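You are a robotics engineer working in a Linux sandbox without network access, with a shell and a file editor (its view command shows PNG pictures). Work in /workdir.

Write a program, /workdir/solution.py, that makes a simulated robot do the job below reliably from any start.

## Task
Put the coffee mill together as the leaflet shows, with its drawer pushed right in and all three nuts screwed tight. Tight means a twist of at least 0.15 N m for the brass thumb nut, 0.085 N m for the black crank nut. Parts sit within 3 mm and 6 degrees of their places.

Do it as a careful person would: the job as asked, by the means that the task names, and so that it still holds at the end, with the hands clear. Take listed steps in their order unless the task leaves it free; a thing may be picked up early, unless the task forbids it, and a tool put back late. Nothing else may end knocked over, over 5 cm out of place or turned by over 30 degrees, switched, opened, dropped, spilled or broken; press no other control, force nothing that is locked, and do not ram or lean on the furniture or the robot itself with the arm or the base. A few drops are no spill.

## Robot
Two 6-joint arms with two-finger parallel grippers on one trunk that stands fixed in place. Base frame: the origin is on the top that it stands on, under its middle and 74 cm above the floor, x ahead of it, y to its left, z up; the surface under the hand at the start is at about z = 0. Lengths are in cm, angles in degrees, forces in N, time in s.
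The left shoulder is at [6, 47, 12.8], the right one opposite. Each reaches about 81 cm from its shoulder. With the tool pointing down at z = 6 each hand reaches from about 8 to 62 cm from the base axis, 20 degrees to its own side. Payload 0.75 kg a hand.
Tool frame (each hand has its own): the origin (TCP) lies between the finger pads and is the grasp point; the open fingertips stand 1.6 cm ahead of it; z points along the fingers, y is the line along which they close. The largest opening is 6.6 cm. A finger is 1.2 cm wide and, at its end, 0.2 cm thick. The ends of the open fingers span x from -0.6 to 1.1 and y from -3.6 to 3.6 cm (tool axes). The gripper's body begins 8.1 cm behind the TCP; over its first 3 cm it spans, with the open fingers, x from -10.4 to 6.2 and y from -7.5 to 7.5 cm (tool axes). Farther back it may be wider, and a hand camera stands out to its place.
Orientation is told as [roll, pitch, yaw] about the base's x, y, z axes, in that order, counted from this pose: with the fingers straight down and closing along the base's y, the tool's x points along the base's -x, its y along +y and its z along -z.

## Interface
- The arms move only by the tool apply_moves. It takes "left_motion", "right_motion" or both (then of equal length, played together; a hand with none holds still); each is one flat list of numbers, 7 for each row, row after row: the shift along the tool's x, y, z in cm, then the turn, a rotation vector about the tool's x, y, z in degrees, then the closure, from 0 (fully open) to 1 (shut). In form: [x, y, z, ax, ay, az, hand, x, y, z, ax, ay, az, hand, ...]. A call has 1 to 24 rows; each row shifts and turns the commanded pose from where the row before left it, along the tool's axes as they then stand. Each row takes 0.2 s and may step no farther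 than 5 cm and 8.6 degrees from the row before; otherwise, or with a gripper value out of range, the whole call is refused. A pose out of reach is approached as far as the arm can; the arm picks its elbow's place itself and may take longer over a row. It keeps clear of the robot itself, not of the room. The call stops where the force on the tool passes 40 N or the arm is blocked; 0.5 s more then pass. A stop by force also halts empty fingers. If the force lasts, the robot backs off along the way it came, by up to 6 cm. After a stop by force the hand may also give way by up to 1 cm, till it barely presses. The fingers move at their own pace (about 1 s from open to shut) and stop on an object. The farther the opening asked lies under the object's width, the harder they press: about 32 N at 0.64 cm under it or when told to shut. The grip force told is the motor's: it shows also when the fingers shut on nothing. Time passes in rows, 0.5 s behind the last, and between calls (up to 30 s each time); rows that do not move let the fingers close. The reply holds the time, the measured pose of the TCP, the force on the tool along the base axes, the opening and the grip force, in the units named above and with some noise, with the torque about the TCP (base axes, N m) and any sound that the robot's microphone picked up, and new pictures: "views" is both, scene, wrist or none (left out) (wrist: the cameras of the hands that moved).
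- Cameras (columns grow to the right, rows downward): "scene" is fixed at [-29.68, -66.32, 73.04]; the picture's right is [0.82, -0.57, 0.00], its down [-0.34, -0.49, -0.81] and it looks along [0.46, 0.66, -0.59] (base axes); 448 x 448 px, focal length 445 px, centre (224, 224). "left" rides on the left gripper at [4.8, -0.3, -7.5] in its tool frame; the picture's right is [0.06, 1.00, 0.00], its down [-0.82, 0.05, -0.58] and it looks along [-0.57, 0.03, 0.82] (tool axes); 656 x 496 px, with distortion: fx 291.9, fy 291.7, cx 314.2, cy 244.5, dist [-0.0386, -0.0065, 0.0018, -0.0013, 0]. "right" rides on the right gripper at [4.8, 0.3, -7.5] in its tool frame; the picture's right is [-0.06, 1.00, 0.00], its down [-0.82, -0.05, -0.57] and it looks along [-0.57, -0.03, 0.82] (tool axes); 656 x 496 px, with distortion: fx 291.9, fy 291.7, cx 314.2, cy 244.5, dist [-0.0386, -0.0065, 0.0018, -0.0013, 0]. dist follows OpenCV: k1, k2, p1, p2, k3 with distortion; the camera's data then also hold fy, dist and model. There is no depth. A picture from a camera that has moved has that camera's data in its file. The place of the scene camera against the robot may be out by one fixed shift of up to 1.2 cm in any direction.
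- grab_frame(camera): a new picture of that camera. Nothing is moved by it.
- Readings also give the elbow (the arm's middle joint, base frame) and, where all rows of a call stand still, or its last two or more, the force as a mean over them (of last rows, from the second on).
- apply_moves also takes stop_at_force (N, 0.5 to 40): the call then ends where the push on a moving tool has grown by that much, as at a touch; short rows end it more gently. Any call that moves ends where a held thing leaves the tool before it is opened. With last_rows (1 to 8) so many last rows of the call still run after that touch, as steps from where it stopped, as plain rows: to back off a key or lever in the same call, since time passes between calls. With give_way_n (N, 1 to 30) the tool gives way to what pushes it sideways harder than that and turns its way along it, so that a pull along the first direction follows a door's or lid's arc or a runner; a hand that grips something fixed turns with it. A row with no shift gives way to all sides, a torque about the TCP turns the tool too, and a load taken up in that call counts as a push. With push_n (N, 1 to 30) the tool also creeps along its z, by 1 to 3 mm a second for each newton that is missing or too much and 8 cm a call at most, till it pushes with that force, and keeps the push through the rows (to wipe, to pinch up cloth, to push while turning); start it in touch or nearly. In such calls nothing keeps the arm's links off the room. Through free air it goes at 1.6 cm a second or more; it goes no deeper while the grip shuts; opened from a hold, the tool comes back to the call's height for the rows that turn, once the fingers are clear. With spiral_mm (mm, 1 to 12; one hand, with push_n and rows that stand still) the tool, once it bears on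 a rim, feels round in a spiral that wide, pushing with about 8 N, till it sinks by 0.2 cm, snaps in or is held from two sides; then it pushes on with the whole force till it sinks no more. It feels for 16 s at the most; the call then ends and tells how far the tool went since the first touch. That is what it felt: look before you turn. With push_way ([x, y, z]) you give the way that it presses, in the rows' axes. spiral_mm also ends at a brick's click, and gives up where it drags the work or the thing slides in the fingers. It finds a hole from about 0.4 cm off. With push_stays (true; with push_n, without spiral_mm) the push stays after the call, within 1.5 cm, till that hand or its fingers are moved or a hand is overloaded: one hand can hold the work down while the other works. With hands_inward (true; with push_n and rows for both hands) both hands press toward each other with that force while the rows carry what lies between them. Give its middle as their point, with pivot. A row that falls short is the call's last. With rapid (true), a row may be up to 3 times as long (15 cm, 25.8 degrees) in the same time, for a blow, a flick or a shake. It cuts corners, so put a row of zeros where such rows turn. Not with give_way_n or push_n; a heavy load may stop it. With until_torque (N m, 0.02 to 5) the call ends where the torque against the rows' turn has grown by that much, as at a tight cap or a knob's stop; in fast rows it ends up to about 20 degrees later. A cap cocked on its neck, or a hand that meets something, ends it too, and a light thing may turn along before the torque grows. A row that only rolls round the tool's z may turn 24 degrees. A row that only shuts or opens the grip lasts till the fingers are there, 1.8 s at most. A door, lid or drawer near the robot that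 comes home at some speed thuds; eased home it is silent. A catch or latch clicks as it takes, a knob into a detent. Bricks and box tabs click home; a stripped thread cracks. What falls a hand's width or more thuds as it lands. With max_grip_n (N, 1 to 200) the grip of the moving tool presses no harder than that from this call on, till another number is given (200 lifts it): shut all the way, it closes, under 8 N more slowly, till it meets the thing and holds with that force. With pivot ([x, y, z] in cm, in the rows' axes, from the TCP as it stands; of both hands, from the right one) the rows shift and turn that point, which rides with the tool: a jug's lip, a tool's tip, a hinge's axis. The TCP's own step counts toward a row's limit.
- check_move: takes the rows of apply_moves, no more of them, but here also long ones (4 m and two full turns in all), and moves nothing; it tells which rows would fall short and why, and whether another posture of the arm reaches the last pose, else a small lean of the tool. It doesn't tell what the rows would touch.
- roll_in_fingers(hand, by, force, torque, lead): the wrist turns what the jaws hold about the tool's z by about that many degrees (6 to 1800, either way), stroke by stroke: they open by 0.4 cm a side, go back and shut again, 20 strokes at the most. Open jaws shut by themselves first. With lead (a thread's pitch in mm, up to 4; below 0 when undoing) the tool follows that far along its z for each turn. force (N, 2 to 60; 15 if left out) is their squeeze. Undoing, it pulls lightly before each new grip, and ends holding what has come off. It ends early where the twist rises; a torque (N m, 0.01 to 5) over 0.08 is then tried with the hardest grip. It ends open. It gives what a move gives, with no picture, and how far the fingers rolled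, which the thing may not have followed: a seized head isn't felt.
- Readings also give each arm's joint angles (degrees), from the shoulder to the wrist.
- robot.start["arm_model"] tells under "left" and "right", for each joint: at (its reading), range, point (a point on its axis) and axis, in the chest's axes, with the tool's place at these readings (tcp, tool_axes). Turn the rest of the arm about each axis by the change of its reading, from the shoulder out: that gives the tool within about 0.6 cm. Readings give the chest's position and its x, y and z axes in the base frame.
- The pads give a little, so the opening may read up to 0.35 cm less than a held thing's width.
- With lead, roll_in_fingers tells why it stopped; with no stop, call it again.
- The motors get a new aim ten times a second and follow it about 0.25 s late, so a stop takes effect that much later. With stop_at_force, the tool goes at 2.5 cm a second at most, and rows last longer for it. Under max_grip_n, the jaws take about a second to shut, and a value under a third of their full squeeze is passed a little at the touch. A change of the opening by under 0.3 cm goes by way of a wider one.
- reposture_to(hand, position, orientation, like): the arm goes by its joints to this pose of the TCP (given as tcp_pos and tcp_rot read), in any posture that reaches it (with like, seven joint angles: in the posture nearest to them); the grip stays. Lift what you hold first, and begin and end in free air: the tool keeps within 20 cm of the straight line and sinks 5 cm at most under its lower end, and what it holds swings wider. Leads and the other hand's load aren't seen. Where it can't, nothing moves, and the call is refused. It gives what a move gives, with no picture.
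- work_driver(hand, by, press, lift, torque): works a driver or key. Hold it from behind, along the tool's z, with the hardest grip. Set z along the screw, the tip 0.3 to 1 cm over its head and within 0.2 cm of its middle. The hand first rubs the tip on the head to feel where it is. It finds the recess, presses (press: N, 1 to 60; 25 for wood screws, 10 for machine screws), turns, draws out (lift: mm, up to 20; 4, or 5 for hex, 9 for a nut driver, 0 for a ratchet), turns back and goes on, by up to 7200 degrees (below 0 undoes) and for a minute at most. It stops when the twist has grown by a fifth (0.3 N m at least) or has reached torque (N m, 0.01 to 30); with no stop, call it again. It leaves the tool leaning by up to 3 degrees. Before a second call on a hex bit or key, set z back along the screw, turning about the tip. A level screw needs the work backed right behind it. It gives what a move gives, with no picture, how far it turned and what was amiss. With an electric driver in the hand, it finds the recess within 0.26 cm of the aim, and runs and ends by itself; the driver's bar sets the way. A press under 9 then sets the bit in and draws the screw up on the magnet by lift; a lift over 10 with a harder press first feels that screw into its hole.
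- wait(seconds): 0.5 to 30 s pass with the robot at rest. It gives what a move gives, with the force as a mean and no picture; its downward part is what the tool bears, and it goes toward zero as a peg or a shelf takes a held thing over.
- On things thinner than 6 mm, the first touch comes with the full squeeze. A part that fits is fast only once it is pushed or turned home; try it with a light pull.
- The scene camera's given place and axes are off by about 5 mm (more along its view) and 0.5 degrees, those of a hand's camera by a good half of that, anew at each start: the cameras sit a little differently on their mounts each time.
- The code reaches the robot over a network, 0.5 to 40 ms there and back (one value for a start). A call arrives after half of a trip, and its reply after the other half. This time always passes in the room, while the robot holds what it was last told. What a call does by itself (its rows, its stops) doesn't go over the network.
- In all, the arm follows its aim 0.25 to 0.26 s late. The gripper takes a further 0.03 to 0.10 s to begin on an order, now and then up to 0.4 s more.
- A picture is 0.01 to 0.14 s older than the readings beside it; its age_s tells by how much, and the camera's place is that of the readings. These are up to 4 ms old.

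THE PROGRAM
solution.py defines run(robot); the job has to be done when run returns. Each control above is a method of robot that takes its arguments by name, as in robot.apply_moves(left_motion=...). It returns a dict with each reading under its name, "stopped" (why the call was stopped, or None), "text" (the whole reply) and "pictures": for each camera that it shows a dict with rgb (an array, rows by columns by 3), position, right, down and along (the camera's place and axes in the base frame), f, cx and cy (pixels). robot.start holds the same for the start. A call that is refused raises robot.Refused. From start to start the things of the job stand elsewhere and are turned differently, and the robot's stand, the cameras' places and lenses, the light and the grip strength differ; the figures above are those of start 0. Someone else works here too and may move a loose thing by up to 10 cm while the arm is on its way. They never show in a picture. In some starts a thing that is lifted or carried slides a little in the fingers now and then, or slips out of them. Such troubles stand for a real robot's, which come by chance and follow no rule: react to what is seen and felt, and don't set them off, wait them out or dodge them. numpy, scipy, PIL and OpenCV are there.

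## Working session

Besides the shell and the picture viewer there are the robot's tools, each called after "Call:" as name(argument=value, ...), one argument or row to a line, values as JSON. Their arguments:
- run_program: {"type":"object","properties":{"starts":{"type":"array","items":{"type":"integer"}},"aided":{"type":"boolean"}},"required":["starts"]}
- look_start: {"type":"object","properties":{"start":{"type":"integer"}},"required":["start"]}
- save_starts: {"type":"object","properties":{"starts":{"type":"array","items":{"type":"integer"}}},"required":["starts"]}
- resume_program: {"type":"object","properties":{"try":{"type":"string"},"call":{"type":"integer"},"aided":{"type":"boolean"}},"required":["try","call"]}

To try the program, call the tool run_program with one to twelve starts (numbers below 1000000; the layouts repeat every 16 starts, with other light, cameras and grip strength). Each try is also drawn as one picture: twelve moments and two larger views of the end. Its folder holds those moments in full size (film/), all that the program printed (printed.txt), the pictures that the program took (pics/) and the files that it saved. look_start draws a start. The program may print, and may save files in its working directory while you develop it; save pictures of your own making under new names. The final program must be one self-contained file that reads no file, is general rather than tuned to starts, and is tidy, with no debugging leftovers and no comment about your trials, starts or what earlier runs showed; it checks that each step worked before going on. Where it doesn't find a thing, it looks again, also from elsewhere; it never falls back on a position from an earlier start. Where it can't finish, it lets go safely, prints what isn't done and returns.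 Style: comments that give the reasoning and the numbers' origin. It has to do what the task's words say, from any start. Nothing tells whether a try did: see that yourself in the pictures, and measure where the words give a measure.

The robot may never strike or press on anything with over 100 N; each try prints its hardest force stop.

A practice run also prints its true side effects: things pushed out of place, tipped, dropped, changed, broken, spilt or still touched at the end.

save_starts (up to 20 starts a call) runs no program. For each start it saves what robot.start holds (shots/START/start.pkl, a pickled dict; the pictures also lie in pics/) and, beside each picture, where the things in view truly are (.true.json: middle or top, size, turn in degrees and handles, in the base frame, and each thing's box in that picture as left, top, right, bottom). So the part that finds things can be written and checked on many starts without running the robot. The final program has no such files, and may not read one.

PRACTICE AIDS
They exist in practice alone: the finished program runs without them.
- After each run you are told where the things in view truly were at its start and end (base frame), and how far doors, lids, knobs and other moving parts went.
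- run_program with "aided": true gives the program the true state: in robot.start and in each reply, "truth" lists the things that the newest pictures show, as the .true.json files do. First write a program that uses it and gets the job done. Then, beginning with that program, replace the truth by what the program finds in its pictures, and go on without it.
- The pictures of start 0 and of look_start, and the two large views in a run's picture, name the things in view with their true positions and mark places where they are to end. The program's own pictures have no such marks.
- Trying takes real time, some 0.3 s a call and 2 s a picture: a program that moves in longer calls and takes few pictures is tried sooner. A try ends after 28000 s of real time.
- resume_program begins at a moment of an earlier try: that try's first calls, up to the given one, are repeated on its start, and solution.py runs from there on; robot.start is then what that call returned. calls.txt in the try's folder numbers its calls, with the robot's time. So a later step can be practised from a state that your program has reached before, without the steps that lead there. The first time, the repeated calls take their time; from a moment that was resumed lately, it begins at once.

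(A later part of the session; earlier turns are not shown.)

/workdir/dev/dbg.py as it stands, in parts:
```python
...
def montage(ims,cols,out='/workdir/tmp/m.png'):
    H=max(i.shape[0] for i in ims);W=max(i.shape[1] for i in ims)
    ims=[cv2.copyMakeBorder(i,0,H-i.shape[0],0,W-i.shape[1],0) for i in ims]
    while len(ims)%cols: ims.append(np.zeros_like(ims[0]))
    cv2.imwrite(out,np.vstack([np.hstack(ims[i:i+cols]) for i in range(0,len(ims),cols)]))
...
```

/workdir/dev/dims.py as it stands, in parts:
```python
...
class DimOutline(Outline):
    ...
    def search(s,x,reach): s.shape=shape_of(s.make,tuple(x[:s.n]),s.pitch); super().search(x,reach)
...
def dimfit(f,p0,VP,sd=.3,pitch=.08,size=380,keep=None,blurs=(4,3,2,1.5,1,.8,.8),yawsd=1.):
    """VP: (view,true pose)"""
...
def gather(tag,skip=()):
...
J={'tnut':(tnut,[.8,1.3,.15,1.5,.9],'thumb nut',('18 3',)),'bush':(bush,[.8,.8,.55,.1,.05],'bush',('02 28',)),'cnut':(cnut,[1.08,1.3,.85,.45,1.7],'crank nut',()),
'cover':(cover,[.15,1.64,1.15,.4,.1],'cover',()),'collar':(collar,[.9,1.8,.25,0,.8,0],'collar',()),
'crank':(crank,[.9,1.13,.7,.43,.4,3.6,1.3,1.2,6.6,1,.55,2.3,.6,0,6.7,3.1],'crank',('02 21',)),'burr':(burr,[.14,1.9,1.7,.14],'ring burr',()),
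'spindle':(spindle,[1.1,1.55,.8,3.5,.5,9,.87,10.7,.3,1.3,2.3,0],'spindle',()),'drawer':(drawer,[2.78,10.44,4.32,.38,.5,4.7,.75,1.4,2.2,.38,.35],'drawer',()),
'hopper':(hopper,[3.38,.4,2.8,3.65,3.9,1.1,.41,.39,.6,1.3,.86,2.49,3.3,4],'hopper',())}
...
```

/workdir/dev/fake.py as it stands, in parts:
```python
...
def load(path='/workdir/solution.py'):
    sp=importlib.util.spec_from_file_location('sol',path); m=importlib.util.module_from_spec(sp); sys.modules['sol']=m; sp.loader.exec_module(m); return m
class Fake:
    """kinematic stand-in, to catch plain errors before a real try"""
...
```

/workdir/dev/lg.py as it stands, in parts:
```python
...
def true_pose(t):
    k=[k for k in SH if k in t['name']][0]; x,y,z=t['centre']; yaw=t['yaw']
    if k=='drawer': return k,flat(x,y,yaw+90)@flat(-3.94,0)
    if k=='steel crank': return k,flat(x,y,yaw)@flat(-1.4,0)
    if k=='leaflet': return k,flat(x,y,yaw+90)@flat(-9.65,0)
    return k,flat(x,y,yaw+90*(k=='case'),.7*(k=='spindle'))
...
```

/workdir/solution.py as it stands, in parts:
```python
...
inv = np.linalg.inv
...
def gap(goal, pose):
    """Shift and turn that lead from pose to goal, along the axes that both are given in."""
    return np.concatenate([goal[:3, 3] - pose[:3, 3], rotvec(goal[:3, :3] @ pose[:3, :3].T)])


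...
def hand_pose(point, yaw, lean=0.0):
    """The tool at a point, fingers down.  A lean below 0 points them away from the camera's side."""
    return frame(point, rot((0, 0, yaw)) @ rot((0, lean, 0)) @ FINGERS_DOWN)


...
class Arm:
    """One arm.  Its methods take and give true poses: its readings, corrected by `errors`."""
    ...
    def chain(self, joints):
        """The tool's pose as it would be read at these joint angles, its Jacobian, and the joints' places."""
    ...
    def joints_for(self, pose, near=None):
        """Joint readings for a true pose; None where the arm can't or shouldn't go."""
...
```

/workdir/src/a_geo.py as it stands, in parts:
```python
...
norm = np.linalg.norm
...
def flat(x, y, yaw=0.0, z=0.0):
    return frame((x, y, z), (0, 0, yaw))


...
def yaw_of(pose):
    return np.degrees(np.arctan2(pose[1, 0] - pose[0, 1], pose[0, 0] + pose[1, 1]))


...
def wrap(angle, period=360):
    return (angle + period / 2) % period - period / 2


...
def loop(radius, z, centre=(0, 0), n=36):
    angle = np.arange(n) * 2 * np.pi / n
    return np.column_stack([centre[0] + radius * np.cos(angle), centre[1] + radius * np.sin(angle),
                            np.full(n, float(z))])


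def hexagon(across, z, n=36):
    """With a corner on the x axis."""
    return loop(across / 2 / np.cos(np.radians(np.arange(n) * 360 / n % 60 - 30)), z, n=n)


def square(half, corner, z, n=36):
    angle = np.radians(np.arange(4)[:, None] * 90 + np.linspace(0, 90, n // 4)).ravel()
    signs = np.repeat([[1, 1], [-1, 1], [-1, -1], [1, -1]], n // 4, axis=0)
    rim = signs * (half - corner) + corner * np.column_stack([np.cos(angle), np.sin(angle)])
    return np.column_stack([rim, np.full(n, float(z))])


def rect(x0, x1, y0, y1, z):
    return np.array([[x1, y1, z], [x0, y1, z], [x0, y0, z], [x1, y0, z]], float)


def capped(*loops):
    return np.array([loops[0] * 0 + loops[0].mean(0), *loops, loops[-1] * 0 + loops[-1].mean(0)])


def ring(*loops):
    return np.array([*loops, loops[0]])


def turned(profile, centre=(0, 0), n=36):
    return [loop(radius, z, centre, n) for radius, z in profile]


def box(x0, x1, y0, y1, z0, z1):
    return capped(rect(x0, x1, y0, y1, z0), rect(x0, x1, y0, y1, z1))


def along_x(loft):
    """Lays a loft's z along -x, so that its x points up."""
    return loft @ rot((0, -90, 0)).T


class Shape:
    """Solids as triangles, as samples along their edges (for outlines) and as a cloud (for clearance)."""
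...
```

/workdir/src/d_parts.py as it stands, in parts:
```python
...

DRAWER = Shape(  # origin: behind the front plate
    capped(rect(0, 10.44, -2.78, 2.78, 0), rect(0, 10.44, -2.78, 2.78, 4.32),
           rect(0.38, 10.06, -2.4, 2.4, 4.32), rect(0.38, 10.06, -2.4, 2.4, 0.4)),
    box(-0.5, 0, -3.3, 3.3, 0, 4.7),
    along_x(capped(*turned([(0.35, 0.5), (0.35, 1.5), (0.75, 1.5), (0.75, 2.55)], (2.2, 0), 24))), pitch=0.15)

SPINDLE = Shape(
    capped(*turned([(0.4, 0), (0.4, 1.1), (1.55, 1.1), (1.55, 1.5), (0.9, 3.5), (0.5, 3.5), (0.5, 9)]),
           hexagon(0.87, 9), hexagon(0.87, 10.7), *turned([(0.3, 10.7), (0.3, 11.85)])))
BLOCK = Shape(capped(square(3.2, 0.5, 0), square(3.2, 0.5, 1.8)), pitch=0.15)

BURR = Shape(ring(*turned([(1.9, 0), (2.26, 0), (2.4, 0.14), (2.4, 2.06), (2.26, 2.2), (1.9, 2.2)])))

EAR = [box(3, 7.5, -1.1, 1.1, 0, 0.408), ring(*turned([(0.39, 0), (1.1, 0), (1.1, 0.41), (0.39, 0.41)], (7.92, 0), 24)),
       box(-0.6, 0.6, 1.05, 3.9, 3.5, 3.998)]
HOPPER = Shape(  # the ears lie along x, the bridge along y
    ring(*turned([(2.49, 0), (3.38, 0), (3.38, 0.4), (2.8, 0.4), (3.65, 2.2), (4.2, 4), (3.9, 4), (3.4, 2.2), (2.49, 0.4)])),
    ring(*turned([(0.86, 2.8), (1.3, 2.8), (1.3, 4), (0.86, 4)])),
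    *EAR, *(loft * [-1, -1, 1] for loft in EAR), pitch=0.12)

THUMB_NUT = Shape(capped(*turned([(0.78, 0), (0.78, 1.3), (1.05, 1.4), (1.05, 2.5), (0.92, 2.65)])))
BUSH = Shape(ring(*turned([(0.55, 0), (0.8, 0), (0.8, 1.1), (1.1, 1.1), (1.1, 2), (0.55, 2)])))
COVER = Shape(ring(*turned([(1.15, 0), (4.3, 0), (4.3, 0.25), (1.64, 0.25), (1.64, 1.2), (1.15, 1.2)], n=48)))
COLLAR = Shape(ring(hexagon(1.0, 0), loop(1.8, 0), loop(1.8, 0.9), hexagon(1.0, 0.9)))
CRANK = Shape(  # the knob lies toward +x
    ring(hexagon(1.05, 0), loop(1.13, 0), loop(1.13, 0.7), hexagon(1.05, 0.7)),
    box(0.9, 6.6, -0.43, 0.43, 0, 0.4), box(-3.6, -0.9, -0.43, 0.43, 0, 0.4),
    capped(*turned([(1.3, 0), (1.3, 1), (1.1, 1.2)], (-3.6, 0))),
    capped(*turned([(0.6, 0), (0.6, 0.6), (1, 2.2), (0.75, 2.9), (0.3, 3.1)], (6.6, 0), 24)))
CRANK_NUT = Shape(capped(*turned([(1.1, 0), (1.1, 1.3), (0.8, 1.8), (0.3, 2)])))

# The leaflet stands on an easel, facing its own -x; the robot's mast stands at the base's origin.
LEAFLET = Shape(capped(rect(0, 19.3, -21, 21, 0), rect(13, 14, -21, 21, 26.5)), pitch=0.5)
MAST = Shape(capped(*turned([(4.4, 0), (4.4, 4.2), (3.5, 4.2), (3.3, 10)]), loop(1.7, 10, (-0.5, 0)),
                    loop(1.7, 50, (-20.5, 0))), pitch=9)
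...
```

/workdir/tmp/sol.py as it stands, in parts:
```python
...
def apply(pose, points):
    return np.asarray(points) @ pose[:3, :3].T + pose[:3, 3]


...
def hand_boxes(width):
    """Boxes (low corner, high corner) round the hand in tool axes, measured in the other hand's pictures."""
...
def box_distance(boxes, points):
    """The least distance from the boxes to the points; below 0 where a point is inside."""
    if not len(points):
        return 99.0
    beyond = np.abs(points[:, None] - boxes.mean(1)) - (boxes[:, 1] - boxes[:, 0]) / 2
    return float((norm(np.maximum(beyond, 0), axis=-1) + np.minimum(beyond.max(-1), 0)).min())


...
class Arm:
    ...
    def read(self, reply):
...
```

View /workdir/tmp/m.png

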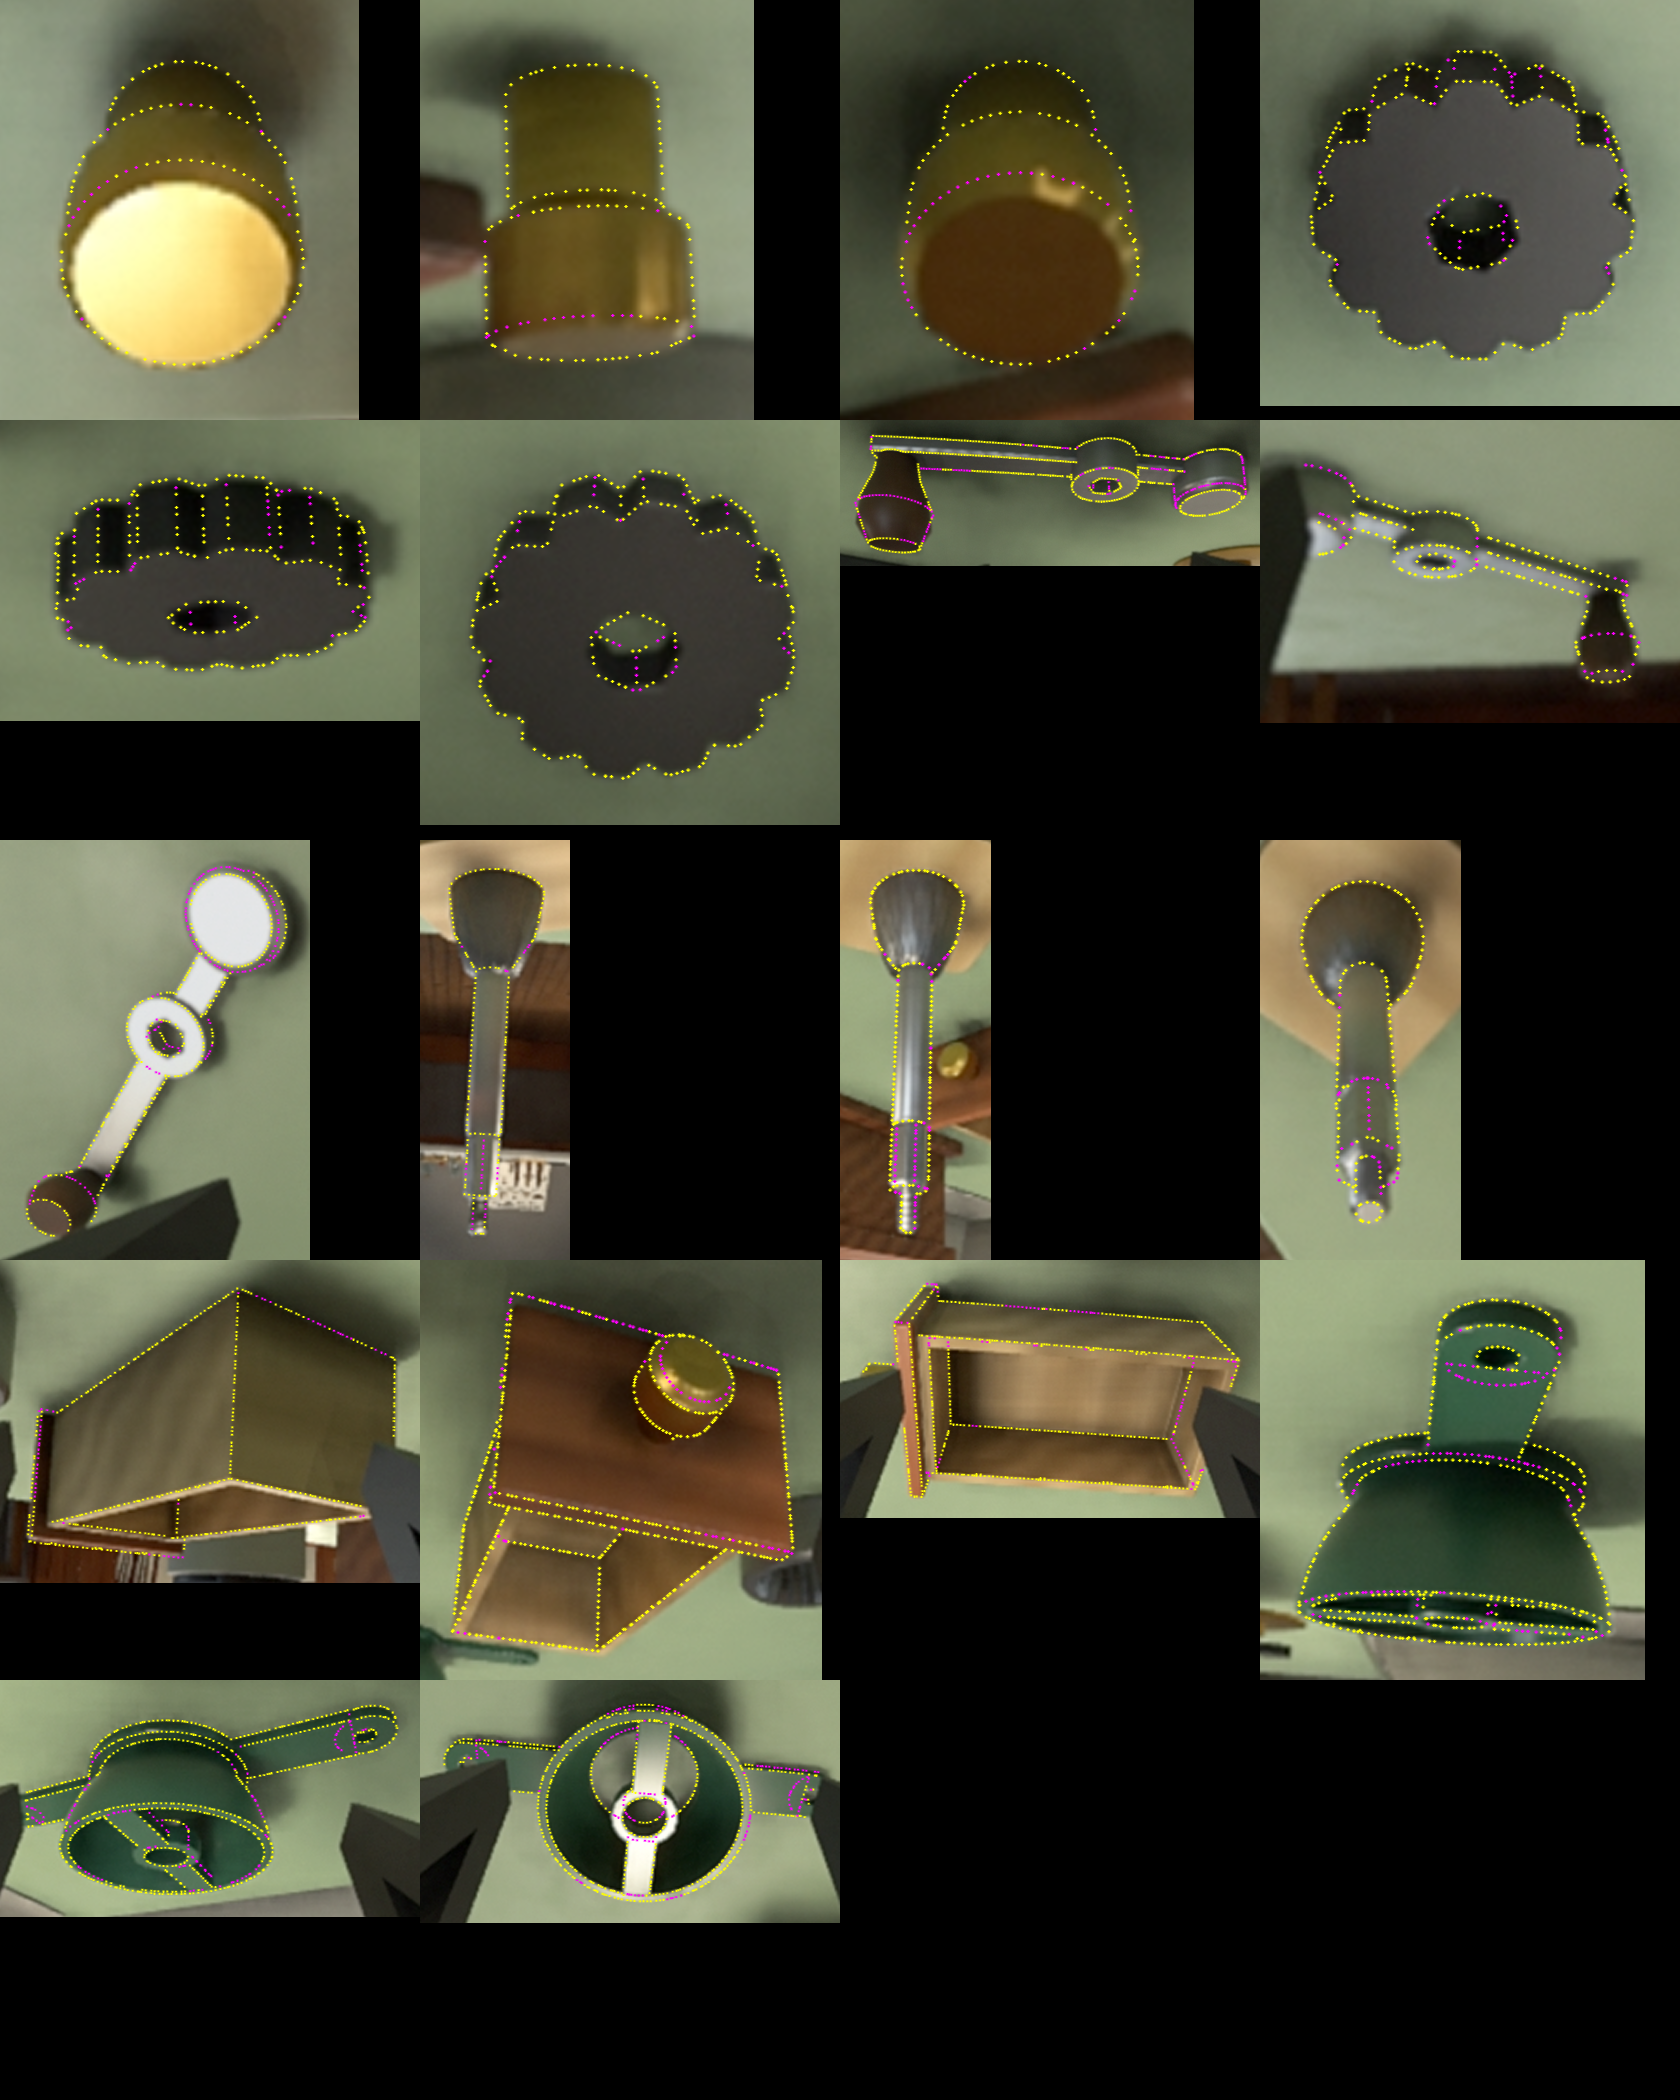

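```bash
cd /workdir; cat > dev/t19.py <<'E'
from dims import *
ims=[]
for hp in(0,3):
    f,p0,tag,skip=J['collar']; ims+=dimfit(f,[.98,1.92,.24,0,.82,hp],gather(tag,skip),sd=[.1,.1,.1,.1,.1,.2],size=300,blurs=(2,1.5,1,.8,.8))[1::2]
    f,p0,tag,skip=J['crank']; o=dimfit(f,[.98,1.1,.9,.43,.45,3.7,1.3,1.25,6.3,.98,.52,2.1,.65,hp,6.8,3.1],gather(tag,skip),sd=.1,size=700,blurs=(2,1.5,1,.8,.8)); ims+=[m[m.shape[0]//2-210:,m.shape[1]//2-170:][:300,:300] for m in(o[1],o[4])]
    f,p0,tag,skip=J['spindle']; o=dimfit(f,[1.1,1.55,.8,3.6,.5,8.9,.9,10.7,.3,1.3,2.3,hp],gather(tag,skip),sd=[.1]*8+[.01,.1,.1,.2],size=900,blurs=(2,1.5,1,.8,.8)); ims+=[m[-300:] for m in o[1:]]
f,p0,tag,skip=J['drawer']; dimfit(f,[2.78,10.44,4.32,.38,.5,4.7,.85,1.4,2.35,.38,.4],gather(tag,skip),sd=[.05,.1,.05,.02,.05,.02,.1,.2,.1,.02,.1],blurs=(2,1.5,1,.8,.8))
montage(ims,6)
E
python dev/t19.py | grep -v shift
```

```text
collar [0.99, 1.94, 0.24, 0.01, 0.82, -0.09]
   sd [0.02, 0.01, 0.01, 0.05, 0.02, 0.15] hit [0.94 0.86 0.85 0.85]
crank [0.96, 1.09, 0.95, 0.43, 0.45, 3.81, 1.19, 1.32, 6.24, 0.96, 0.52, 1.99, 0.65, -0.01, 6.8, 3.07]
   sd [0.02, 0.01, 0.01, 0.0, 0.01, 0.02, 0.01, 0.01, 0.03, 0.01, 0.01, 0.02, 0.01, 0.09, 0.03, 0.02] hit [0.83 0.63 0.75 0.81 0.72]
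spindle [1.02, 1.54, 0.82, 3.7, 0.53, 8.89, 0.93, 10.69, 0.3, 1.33, 2.3, 0.1]
   sd [0.06, 0.02, 0.01, 0.05, 0.01, 0.03, 0.02, 0.03, 0.01, 0.03, 0.09, 0.17] hit [0.83 0.77 0.78]
collar [0.99, 1.94, 0.24, 0.01, 0.82, 3.03]
   sd [0.01, 0.01, 0.01, 0.05, 0.02, 0.13] hit [0.95 0.88 0.87 0.88]
crank [0.97, 1.09, 0.95, 0.43, 0.45, 3.81, 1.18, 1.32, 6.23, 0.96, 0.52, 1.98, 0.65, 3.01, 6.8, 3.07]
   sd [0.01, 0.01, 0.01, 0.0, 0.01, 0.02, 0.01, 0.01, 0.03, 0.01, 0.01, 0.02, 0.01, 0.09, 0.03, 0.02] hit [0.83 0.64 0.75 0.82 0.72]
spindle [1.06, 1.53, 0.83, 3.74, 0.53, 8.9, 0.91, 10.69, 0.3, 1.33, 2.31, 2.96]
   sd [0.06, 0.02, 0.01, 0.05, 0.01, 0.03, 0.02, 0.03, 0.01, 0.03, 0.09, 0.12] hit [0.91 0.85 0.8 ]
drawer [2.8, 10.54, 4.21, 0.38, 0.47, 4.7, 0.9, 1.27, 2.36, 0.43, 0.45]
   sd [0.01, 0.02, 0.01, 0.01, 0.01, 0.01, 0.01, 0.03, 0.02, 0.01, 0.05] hit [0.86 0.91 0.94]
```

View /workdir/tmp/m.png

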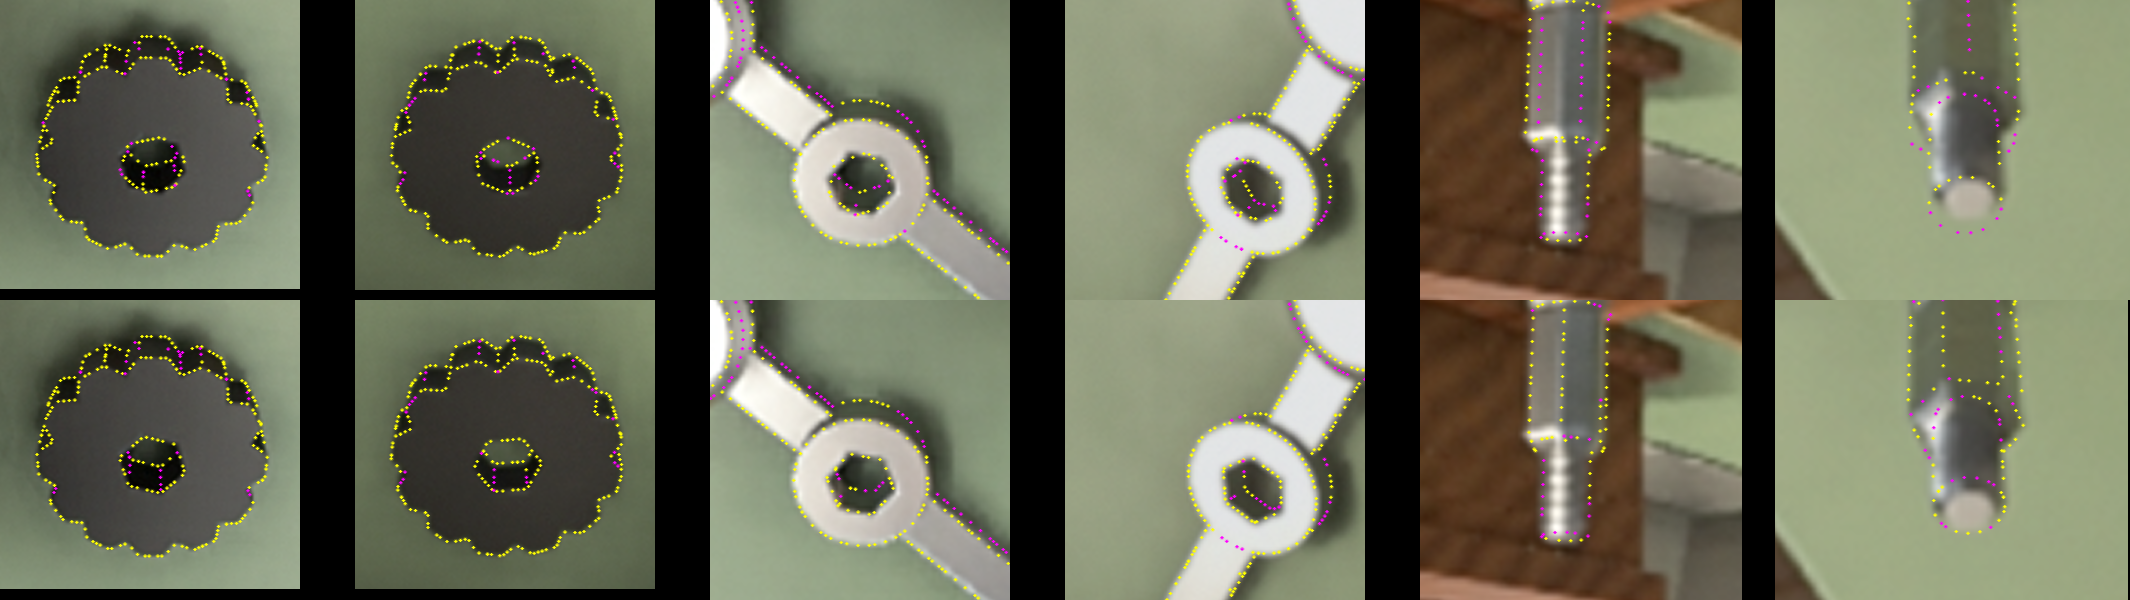

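```bash
cd /workdir; python - <<'E'
def sub(f,a,b):
    s=open(f).read(); assert s.count(a)==1,(f,a,s.count(a)); open(f,'w').write(s.replace(a,b))
sub('src/a_geo.py','''    """With a corner on the x axis."""
    return loop(across / 2 / np.cos(np.radians(np.arange(n) * 360 / n % 60 - 30)), z, n=n)
''','''    """With a flat facing the x axis."""
    return loop(across / 2 / np.cos(np.radians(wrap(np.arange(n) * 360 / n, 60))), z, n=n)


def notched(radius, depth, z):
    """With twelve notches, one of them on the x axis."""
    return loop(radius - depth * (np.arange(36) % 3 == 0), z)
''')
s=open('src/d_parts.py').read(); i=s.index('DRAWER = Shape'); j=s.index('# The leaflet stands')
s=s[:i]+'''DRAWER = Shape(  # origin: behind the front plate
    capped(rect(0, 10.5, -2.8, 2.8, 0), rect(0, 10.5, -2.8, 2.8, 4.25),
           rect(0.4, 10.1, -2.4, 2.4, 4.25), rect(0.4, 10.1, -2.4, 2.4, 0.4)),
    box(-0.5, 0, -3.3, 3.3, 0, 4.7),
    along_x(capped(*turned([(0.45, 0.5), (0.45, 1.3), (0.9, 1.55), (0.9, 2.35), (0.75, 2.5)], (2.35, 0), 24))), pitch=0.15)

SPINDLE = Shape(
    capped(*turned([(0.4, 0), (0.4, 1.1), (1.54, 1.1), (1.33, 2.3), (0.83, 3.7), (0.52, 3.7), (0.52, 8.9)]),
           hexagon(0.91, 8.9), hexagon(0.91, 10.7), *turned([(0.3, 10.9), (0.3, 11.75), (0.2, 11.85)])))
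BLOCK = Shape(capped(square(3.2, 0.5, 0), square(3.2, 0.5, 1.8)), pitch=0.15)

BURR = Shape(ring(*turned([(1.88, 0), (2.27, 0), (2.4, 0.13), (2.4, 2.05), (2.25, 2.2), (1.88, 2.2)])))

EAR_RIM = np.where((loop(1, 0, n=24)[:, :1] < -0.01) & [True, False, False], 3, loop(1.09, 0, (7.92, 0), 24))
EAR = [ring(loop(0.38, 0, (7.92, 0), 24), EAR_RIM, EAR_RIM + [0, 0, 0.42], loop(0.38, 0.42, (7.92, 0), 24)),
       box(-0.58, 0.58, 1.05, 3.9, 3.5, 3.998)]
HOPPER = Shape(  # the ears lie along x, the bridge along y
    ring(*turned([(2.48, 0), (3.35, 0), (3.35, 0.48), (2.88, 0.48), (3.2, 1.3), (3.7, 2.2), (4.02, 3.1), (4.2, 4),
                  (3.89, 4), (3.4, 2.2), (2.48, 0.4)])),
    ring(*turned([(0.86, 2.8), (1.3, 2.8), (1.3, 4), (0.86, 4)])),
    *EAR, *(loft * [-1, -1, 1] for loft in EAR), pitch=0.12)

THUMB_NUT = Shape(capped(*turned([(0.8, 0), (0.8, 1.3), (1.03, 1.5), (1.03, 2.4), (0.89, 2.65)])))
BUSH = Shape(ring(*turned([(0.56, 0), (0.75, 0), (0.75, 0.8), (1.1, 0.8), (1.1, 1.89), (0.99, 2), (0.56, 2)])))
COVER = Shape(ring(*turned([(1.14, 0), (4.3, 0), (4.3, 0.23), (1.7, 0.32), (1.7, 1.11), (1.61, 1.2), (1.14, 1.2)], n=48)))
COLLAR = Shape(ring(hexagon(0.98, 0), notched(1.94, 0.24, 0), notched(1.94, 0.24, 0.9), hexagon(0.98, 0.9)))
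CRANK = Shape(  # the knob lies toward +x
    ring(hexagon(0.98, 0), loop(1.1, 0), loop(1.1, 0.93), hexagon(0.98, 0.93)),
    box(0.9, 6.8, -0.43, 0.43, 0, 0.45), box(-3.7, -0.9, -0.43, 0.43, 0, 0.45),
    capped(*turned([(1.27, 0), (1.27, 1.1), (1.05, 1.3)], (-3.8, 0))),
    capped(*turned([(0.52, 0.45), (0.6, 1), (0.94, 1.9), (0.96, 2.4), (0.65, 3.08)], (6.24, 0), 24)))
CRANK_NUT = Shape(capped(*turned([(1.12, 0), (1.12, 1), (0.99, 1.4), (0.75, 1.7), (0.42, 1.91), (0.1, 2)])))

'''+s[j:]
open('src/d_parts.py','w').write(s)
s=open('dev/lg.py').read().replace("flat(-1.4,0)","flat(-1.1,0)").replace("flat(-3.94,0)","flat(-4,0)")
s+='''
import glob
def layout(n):
    T={}
    for f in glob.glob(f'/workdir/shots/{n}/**/*.true.json',recursive=True):
        d=json.load(open(f)); d=d if isinstance(d,list) else next(v for v in d.values() if isinstance(v,list))
        for t in d: T[t['name']+(str(t['centre']) if 'thumb' in t['name'] else '')]=t
    return [true_pose(t) for t in T.values()]
'''
open('dev/lg.py','w').write(s)
E
cat > dev/t20.py <<'E'
from lg import *
for n in range(16):
    L=layout(n); print(n,' | '.join('%s %.0f,%.0f,%.0f r%.0f'%(k.split()[-1][:4] if 'nut' not in k else k[0]+'n',*P[:2,3],yaw_of(P),norm([P[0,3]-6,abs(P[1,3])-47])) for k,P in sorted(L,key=lambda p:p[0]) if k not in('leaflet','spindle block')))
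E
python dev/t20.py; ls shots
```

```text
0 bush 14,-25,-126 r23 | coll 19,-31,-74 r21 | cove 23,-16,-102 r36 | cn 3,-12,-107 r35 | draw 5,15,2 r32 | hopp 28,22,-92 r33 | burr 12,28,-86 r20 | spin 2,30,-79 r18 | cran 14,-14,-98 r34 | tn 8,-8,-90 r39 | tn -2,-17,-64 r31
1 bush 20,-21,-92 r30 | coll 20,-27,-92 r25 | cove 24,-13,-86 r38 | cn 2,-28,-71 r19 | draw 6,17,0 r30 | hopp 24,23,-95 r30 | spin 1,29,-66 r19 | cran 16,-16,-87 r33 | tn 9,-11,-103 r36 | tn 6,-19,-110 r28
2 bush 2,-23,-126 r24 | case 18,-3,0 r46 | coll 23,-32,-65 r23 | cove 24,-19,-105 r33 | cn 5,-30,-62 r17 | draw 9,12,5 r36 | hopp 38,9,-70 r50 | burr 25,14,-57 r38 | spin 4,24,-113 r23 | cran 9,-19,-76 r28 | tn 7,-6,-68 r41
3 bush 14,-27,-66 r22 | case 18,2,0 r47 | coll 20,-27,-70 r25 | cove 20,-15,-97 r35 | cn 14,-32,-100 r18 | draw -1,20,-1 r28 | hopp 27,22,-69 r33 | burr 14,28,-81 r21 | spin 4,32,-118 r15 | cran 8,-14,-86 r33 | tn 3,-9,-94 r38 | tn 0,-16,-70 r31
4 bush 12,-28,-101 r20 | coll 20,-30,-109 r23 | cove 23,-17,-92 r35 | cn 1,-25,-54 r23 | draw 2,16,7 r31 | hopp 32,24,-91 r35 | burr 14,27,-72 r21 | spin 5,27,-115 r20 | cran 13,-14,-123 r33 | tn 7,-6,-63 r42 | tn -1,-19,-72 r29
5 bush 5,-25,-109 r22 | coll 21,-31,-115 r22 | cove 20,-15,-101 r35 | cn 9,-32,-80 r16 | draw 9,18,-2 r29 | hopp 37,14,-57 r46 | burr 20,29,-60 r23 | spin 6,35,-58 r12 | cran 10,-15,-111 r32 | tn 1,-9,-82 r38 | tn -4,-16,-87 r33
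6 bush 7,-23,-108 r24 | coll 24,-30,-99 r25 | cove 24,-17,-96 r35 | cn 0,-27,-56 r21 | draw 6,19,-28 r28 | hopp 38,10,-101 r49 | burr 14,29,-112 r20 | cran 16,-17,-93 r32 | tn 9,-14,-74 r33 | tn 2,-20,-117 r27
7 bush -0,-26,-73 r22 | coll 20,-31,-76 r21 | cove 24,-19,-89 r33 | cn 5,-19,-69 r28 | draw 5,14,-15 r33 | hopp 35,6,-84 r50 | burr 23,18,-91 r34 | spin -1,24,-82 r24 | cran 15,-19,-100 r29 | tn 6,-6,-89 r41 | tn 7,-27,-122 r20
8 bush 18,-37,-106 r15 | coll 24,-33,-58 r23 | cove 25,-18,-98 r34 | cn 1,-31,-59 r17 | draw 12,16,0 r32 | hopp 37,11,-91 r48 | burr 18,24,-104 r25 | spin 1,22,-63 r26 | cran 14,-23,-117 r25 | tn 12,-13,-71 r34 | tn 3,-11,-117 r36
9 bush 13,-33,-90 r16 | case 18,-3,0 r46 | coll 21,-34,-72 r20 | cove 22,-22,-104 r30 | cn 3,-34,-98 r14 | draw -1,12,1 r36 | hopp 28,21,-99 r35 | burr 10,28,-119 r19 | spin -1,25,-63 r23 | cran 11,-22,-115 r25 | tn 4,-8,-116 r39
10 bush 25,-27,-113 r28 | case 18,2,0 r47 | coll 25,-16,-101 r37 | cove 36,-2,-111 r54 | cn 10,-32,-85 r16 | draw 6,19,-11 r28 | hopp 25,22,-98 r31 | burr 9,28,-94 r19 | spin 0,31,-92 r17 | cran 14,-17,-95 r31 | tn 2,-8,-65 r40 | tn 1,-16,-61 r31
11 bush 3,-26,-53 r21 | coll 23,-28,-75 r26 | cove 22,-17,-114 r34 | cn 8,-30,-64 r17 | draw 9,15,25 r32 | hopp 34,16,-87 r42 | burr 25,32,-61 r24 | spin 5,31,-95 r16 | cran 10,-14,-100 r33 | tn 8,-5,-96 r42 | tn -3,-17,-65 r31
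12 bush 20,-30,-115 r22 | coll 25,-27,-74 r28 | cove 23,-14,-88 r37 | cn 6,-25,-84 r22 | draw 10,16,4 r31 | hopp 36,16,-119 r43 | burr 20,26,-53 r25 | spin 6,32,-81 r15 | cran 12,-15,-104 r32 | tn 6,-14,-79 r33 | tn 1,-18,-84 r30
13 bush 13,-29,-63 r19 | case 18,2,0 r47 | coll 20,-25,-89 r27 | cove 21,-13,-78 r37 | draw 6,17,4 r30 | hopp 26,22,-90 r32 | burr 16,30,-88 r20 | spin 6,29,-73 r18 | cran 10,-13,-83 r34 | tn 8,2,-94 r45 | tn -0,-10,-121 r38
14 bush -0,-23,-101 r25 | coll 17,-28,-94 r22 | cove 21,-16,-82 r35 | draw 4,15,5 r32 | hopp 33,14,-98 r43 | burr 15,33,-89 r16 | spin 3,26,-84 r21 | cran 12,-15,-96 r33 | tn -2,-17,-125 r31
15 bush 16,-33,-91 r17 | coll 21,-29,-75 r23 | cove 22,-17,-73 r34 | cn 7,-28,-75 r19 | draw -2,10,-1 r38 | hopp 26,22,-88 r32 | burr 16,30,-89 r20 | spin 6,31,-106 r16 | cran 11,-14,-81 r33 | tn 3,-13,-124 r35 | tn 5,-20,-96 r27
0
1
10
11
12
13
14
15
2
3
4
5
6
7
8
9
```

```bash
cd /workdir; cat > dev/e9.py <<'E'
def run(robot):
    rng=np.random.default_rng(1); out=[]
    for name,count in(('right',170),('left',60)):
        a=Arm(robot,name); k=0
        while k<count:
            r,b=rng.uniform(10,24),np.radians(rng.uniform(20,115))
            T=hand_pose((6+r*np.cos(b),a.side*(47-r*np.sin(b)),rng.uniform(2,12)),rng.uniform(-180,180),rng.choice([0,0,15,-15,30,-30]))
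            q=a.joints_for(T)
            if q is None: continue
            k+=1; mid=q.copy(); mid[1:5]=a.joints[1:5]
            Q=np.vstack([np.linspace(a.joints,mid,7),np.linspace(mid,q,19)[1:]]); P=[a.chain(j)[0] for j in Q]
            rows=[float(v) for p,n in zip(P,P[1:]) for v in (*gap(inv(p)@n,np.eye(4)),0)]
            try: o=robot.check_move(**{name+'_motion':rows})
            except robot.Refused as e: o={'text':'refused '+str(e)}
            out.append((name,Q,{x:y for x,y in o.items() if x!='pictures'}))
    _pk.dump(out,open('chk.pkl','wb')); print(out[0][2])
E
cat src/[a-f]_*.py dev/harness.py dev/e9.py > solution.py; python -c "
import sys; sys.path.insert(0,'dev'); import fake,os,pickle
S=fake.load(); os.chdir('tmp'); r=fake.Fake(S,8); r.check_move=lambda **k:{}; S.run(r)"
```

```text
{}
```

Call:
run_program(
  starts=[8],
  aided=true,
)

```text
start 8: the program ran to its end; ended at 13 s after 230 calls; force stops 0; side effects: none; picture: runs/012_start8/film.png
truly, at the start (base frame, cm): small grounds drawer middle [16.1, 16.0, 2.4], turned -90.0 degrees; steel burr spindle middle [0.8, 21.7, 6.6], turned -63.0 degrees; grey ring burr middle [17.8, 24.5, 1.1], turned -104.0 degrees; green iron hopper middle [37.3, 10.6, 2.0], turned -91.0 degrees; white bearing bush middle [17.7, -37.2, 1.0], turned -106.0 degrees; brass hopper cover middle [24.6, -18.0, 0.6], turned -98.0 degrees; black notched collar middle [23.7, -33.0, 0.5], turned -58.0 degrees; balanced steel crank middle [13.2, -23.8, 1.6], turned -117.0 degrees; brass thumb nut middle [12.2, -13.4, 1.3], turned -71.0 degrees; brass thumb nut middle [3.1, -10.9, 1.3], turned -117.0 degrees; black crank nut middle [1.3, -31.0, 1.0], turned -59.0 degrees; leaflet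 middle [41.9, -26.6, 13.3], turned -90.0 degrees
truly, at the end (base frame, cm): small grounds drawer middle [16.1, 16.0, 2.4], turned -90.0 degrees; steel burr spindle middle [0.8, 21.7, 6.6], turned -63.0 degrees; grey ring burr middle [17.8, 24.5, 1.1], turned -104.0 degrees; green iron hopper middle [37.3, 10.6, 2.0], turned -91.0 degrees; white bearing bush middle [17.7, -37.2, 1.0], turned -106.0 degrees; brass hopper cover middle [24.6, -18.0, 0.6], turned -98.0 degrees; black notched collar middle [23.7, -33.0, 0.5], turned -58.0 degrees; balanced steel crank middle [13.2, -23.8, 1.6], turned -117.0 degrees; brass thumb nut middle [12.2, -13.4, 1.3], turned -71.0 degrees; brass thumb nut middle [3.1, -10.9, 1.3], turned -117.0 degrees; black crank nut middle [1.3, -31.0, 1.0], turned -59.0 degrees; leaflet middle [41.9, -26.6, 13.3], turned -90.0 degrees
{'stopped': None, 'text': "right hand would fall short: row 24 (row 24: the arm would meet the robot's body; short by 0.9 cm and 0.0 degrees; no clear posture reaches the last pose from here; it does with the tool turned by [-5.0, -14.0, 0.0] degrees about the base axes)", 'right hand would fall short': "row 24 (row 24: the arm would meet the robot's body; short by 0.9 cm and 0.0 degrees; no clear posture reaches the last pose from here; it does with the tool turned by [-5.0, -14.0, 0.0] degrees about the base axes)", 'truth': [{'name': 'small grounds drawer', 'centre': [16.1, 16.0, 2.4], 'size': [6.6, 13.0, 4.7], 'yaw': -90.0, 'tilt': 0, 'foot_top_z': [0.0, 4.7]}, {'name': 'steel burr spindle', 'centre': [0.8, 21.7, 6.6], 'size': [3.1, 3.1, 11.8], 'yaw': -63.0, 'tilt': 0, 'foot_top_z': [0.7, 12.6]}, {'name': 'grey ring burr', 'centre': [17.8, 24.5, 1.1], 'size': [4.8, 4.8, 2.2], 'yaw': -104.0, 'tilt': 0, 'foot_top_z':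 [0.0, 2.2]}, {'name': 'green iron hopper', 'centre': [37.3, 10.6, 2.0], 'size': [18.0, 8.4, 4.0], 'yaw': -91.0, 'tilt': 0, 'foot_top_z': [0.0, 4.0]}, {'name': 'white bearing bush', 'centre': [17.7, -37.2, 1.0], 'size': [2.2, 2.2, 2.0], 'yaw': -106.0, 'tilt': 0, 'foot_top_z': [0.0, 2.0]}, {'name': 'brass hopper cover', 'centre': [24.6, -18.0, 0.6], 'size': [8.6, 8.6, 1.2], 'yaw': -98.0, 'tilt': 0, 'foot_top_z': [0.0, 1.2]}, {'name': 'black notched collar', 'centre': [23.7, -33.0, 0.5], 'size': [3.6, 3.6, 0.9], 'yaw': -58.0, 'tilt': 0, 'foot_top_z': [0.0, 0.9]}, {'name': 'balanced steel crank', 'centre': [13.2, -23.8, 1.6], 'size': [12.2, 2.6, 3.1], 'yaw': -117.0, 'tilt': 0, 'foot_top_z': [0.0, 3.1]}, {'name': 'brass thumb nut', 'centre': [12.2, -13.4, 1.3], 'size': [2.1, 2.1, 2.6], 'yaw': -71.0, 'tilt': 0, 'foot_top_z': [0.0, 2.7]}, {'name': 'brass thumb nut', 'centre': [3.1, -10.9, 1.3], 'size': [2.1, 2.1, 2.6], 'yaw': -117.0, 'tilt': 0, 'foot_top_z': [0.0, 2.7]}, {'name': 'black crank nut', 'centre': [1.3, -31.0, 1.0], 'size': [2.3, 2.3, 2.0], 'yaw': -59.0, 'tilt': 0, 'foot_top_z': [0.0, 2.0]}, {'name': 'leaflet', 'centre': [41.9, -26.6, 13.3], 'size': [42.0, 19.3, 26.5], 'yaw': -90.0, 'tilt': 0, 'foot_top_z': [0.0, 26.5]}]}
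```

```bash
cd /workdir; python - <<'E'
import pickle,collections,re
O=pickle.load(open('runs/012_start8/chk.pkl','rb'))
C=collections.Counter(re.sub(r'-?\d+\.?\d*','N',o['text'])[:330] for _,_,o in O)
for t,n in C.most_common(8): print(n,t)
print([o for _,_,o in O if len(o['text'])>150][0])
E
```

```text
194 every row is in reach
9 right hand would fall short: row N (row N: the arm would meet the robot's body; short by N cm and N degrees; no clear posture reaches the last pose from here; it does with the tool turned by [N, N, N] degrees about the base axes)
5 left hand would fall short: row N (row N: the arm would meet the robot's body; short by N cm and N degrees; no clear posture reaches the last pose from here; it does with the tool turned by [N, N, N] degrees about the base axes)
4 right hand would fall short: row N, N, N (row N: the arm would meet the robot's body; short by N cm and N degrees; no clear posture reaches the last pose from here)
3 right hand would fall short: row N, N (row N: the arm would meet the robot's body; short by N cm and N degrees; no clear posture reaches the last pose from here)
3 right hand would fall short: row N (row N: the arm would meet the robot's body; short by N cm and N degrees; no clear posture reaches the last pose from here)
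3 right hand would fall short: row N, N, N, N (row N: the arm would meet the robot's body; short by N cm and N degrees; no clear posture reaches the last pose from here)
3 left hand would fall short: row N, N (row N: the arm would meet the robot's body; short by N cm and N degrees; no clear posture reaches the last pose from here)
{'stopped': None, 'text': "right hand would fall short: row 24 (row 24: the arm would meet the robot's body; short by 0.9 cm and 0.0 degrees; no clear posture reaches the last pose from here; it does with the tool turned by [-5.0, -14.0, 0.0] degrees about the base axes)", 'right hand would fall short': "row 24 (row 24: the arm would meet the robot's body; short by 0.9 cm and 0.0 degrees; no clear posture reaches the last pose from here; it does with the tool turned by [-5.0, -14.0, 0.0] degrees about the base axes)", 'truth': [{'name': 'small grounds drawer', 'centre': [16.1, 16.0, 2.4], 'size': [6.6, 13.0, 4.7], 'yaw': -90.0, 'tilt': 0, 'foot_top_z': [0.0, 4.7]}, {'name': 'steel burr spindle', 'centre': [0.8, 21.7, 6.6], 'size': [3.1, 3.1, 11.8], 'yaw': -63.0, 'tilt': 0, 'foot_top_z': [0.7, 12.6]}, {'name': 'grey ring burr', 'centre': [17.8, 24.5, 1.1], 'size': [4.8, 4.8, 2.2], 'yaw': -104.0, 'tilt': 0, 'foot_top_z': [0.0, 2.2]}, {'name': 'green iron hopper', 'centre': [37.3, 10.6, 2.0], 'size': [18.0, 8.4, 4.0], 'yaw': -91.0, 'tilt': 0, 'foot_top_z': [0.0, 4.0]}, {'name': 'white bearing bush', 'centre': [17.7, -37.2, 1.0], 'size': [2.2, 2.2, 2.0], 'yaw': -106.0, 'tilt': 0, 'foot_top_z': [0.0, 2.0]}, {'name': 'brass hopper cover', 'centre': [24.6, -18.0, 0.6], 'size': [8.6, 8.6, 1.2], 'yaw': -98.0, 'tilt': 0, 'foot_top_z': [0.0, 1.2]}, {'name': 'black notched collar', 'centre': [23.7, -33.0, 0.5], 'size': [3.6, 3.6, 0.9], 'yaw': -58.0, 'tilt':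 0, 'foot_top_z': [0.0, 0.9]}, {'name': 'balanced steel crank', 'centre': [13.2, -23.8, 1.6], 'size': [12.2, 2.6, 3.1], 'yaw': -117.0, 'tilt': 0, 'foot_top_z': [0.0, 3.1]}, {'name': 'brass thumb nut', 'centre': [12.2, -13.4, 1.3], 'size': [2.1, 2.1, 2.6], 'yaw': -71.0, 'tilt': 0, 'foot_top_z': [0.0, 2.7]}, {'name': 'brass thumb nut', 'centre': [3.1, -10.9, 1.3], 'size': [2.1, 2.1, 2.6], 'yaw': -117.0, 'tilt': 0, 'foot_top_z': [0.0, 2.7]}, {'name': 'black crank nut', 'centre': [1.3, -31.0, 1.0], 'size': [2.3, 2.3, 2.0], 'yaw': -59.0, 'tilt': 0, 'foot_top_z': [0.0, 2.0]}, {'name': 'leaflet', 'centre': [41.9, -26.6, 13.3], 'size': [42.0, 19.3, 26.5], 'yaw': -90.0, 'tilt': 0, 'foot_top_z': [0.0, 26.5]}]}
```

```bash
cd /workdir; cat > dev/t21.py <<'E'
from lg import *
import re
O=pickle.load(open('/workdir/runs/012_start8/chk.pkl','rb')); r=fake.Fake(S,8); rows=[]
for name,Q,o in O:
    a=r.arms[name]; first=int(re.search(r'row (\d+)',o['text']).group(1)) if 'short' in o['text'] else 25
    for k,bad in ([(first,1),(first-1,0)] if first<25 else [(24,0)]):
        T,_,pl=a.chain(Q[k]); B=hand_boxes(6.6)
        axis=np.linspace([*a.hinges[0,:2],0],[*a.hinges[0,:2],13],14); up=np.linspace(pl[1],pl[2],20)
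        rows.append((bad,box_distance(B,apply(inv(T),axis)),box_distance(B,apply(inv(T),up)),Q[k][2],Q[k][4],box_distance(B,apply(inv(T),axis[:2]))))
R=np.array(rows); print('bad: axis, upper, elbow, pitch'); print(R[R[:,0]==1][np.argsort(-R[R[:,0]==1,1])][:14,1:].round(1).tolist())
G=R[R[:,0]==0]; print('good',np.sort(G[:,1])[:60:3].round(1),np.sort(G[:,2])[:60:3].round(1)); print(a.hinges)
E
python dev/t21.py
```

```text
bad: axis, upper, elbow, pitch
[[10.3, 10.3, 143.8, 77.6, 11.3], [10.2, 10.2, 152.3, 49.7, 11.8], [9.9, 10.9, 146.1, 66.5, 11.2], [9.7, 9.7, 153.9, 51.4, 11.2], [9.5, 9.5, 151.9, 51.5, 11.7], [9.4, 9.4, 154.0, 49.7, 10.9], [9.4, 10.2, 151.1, 55.7, 10.3], [9.2, 9.7, 144.7, 73.1, 11.7], [9.2, 9.2, 149.0, 65.8, 11.6], [9.2, 9.4, 159.0, 29.2, 11.7], [9.2, 9.4, 142.6, 78.1, 11.8], [9.1, 9.4, 145.6, 73.3, 12.0], [9.1, 9.1, 141.4, 81.6, 12.3], [8.9, 8.9, 154.2, 50.7, 10.7]]
good [ 5.5  7.8  8.   8.7  8.8  8.9  9.   9.1  9.2  9.3  9.4  9.5  9.7  9.7  9.8 10.  10.1 10.2 10.3 10.4] [ 5.5  7.2  8.   8.4  8.7  8.8  9.   9.1  9.2  9.3  9.4  9.4  9.5  9.7  9.7  9.9 10.1 10.2 10.3 10.3]
[[ 5.99 47.01  7.99]
 [ 5.99 47.01 12.79]
 [ 9.95 47.01 43.12]
 [29.9  47.02 44.48]
 [39.88 47.03 45.15]
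 [39.73 47.05 34.68]]
```

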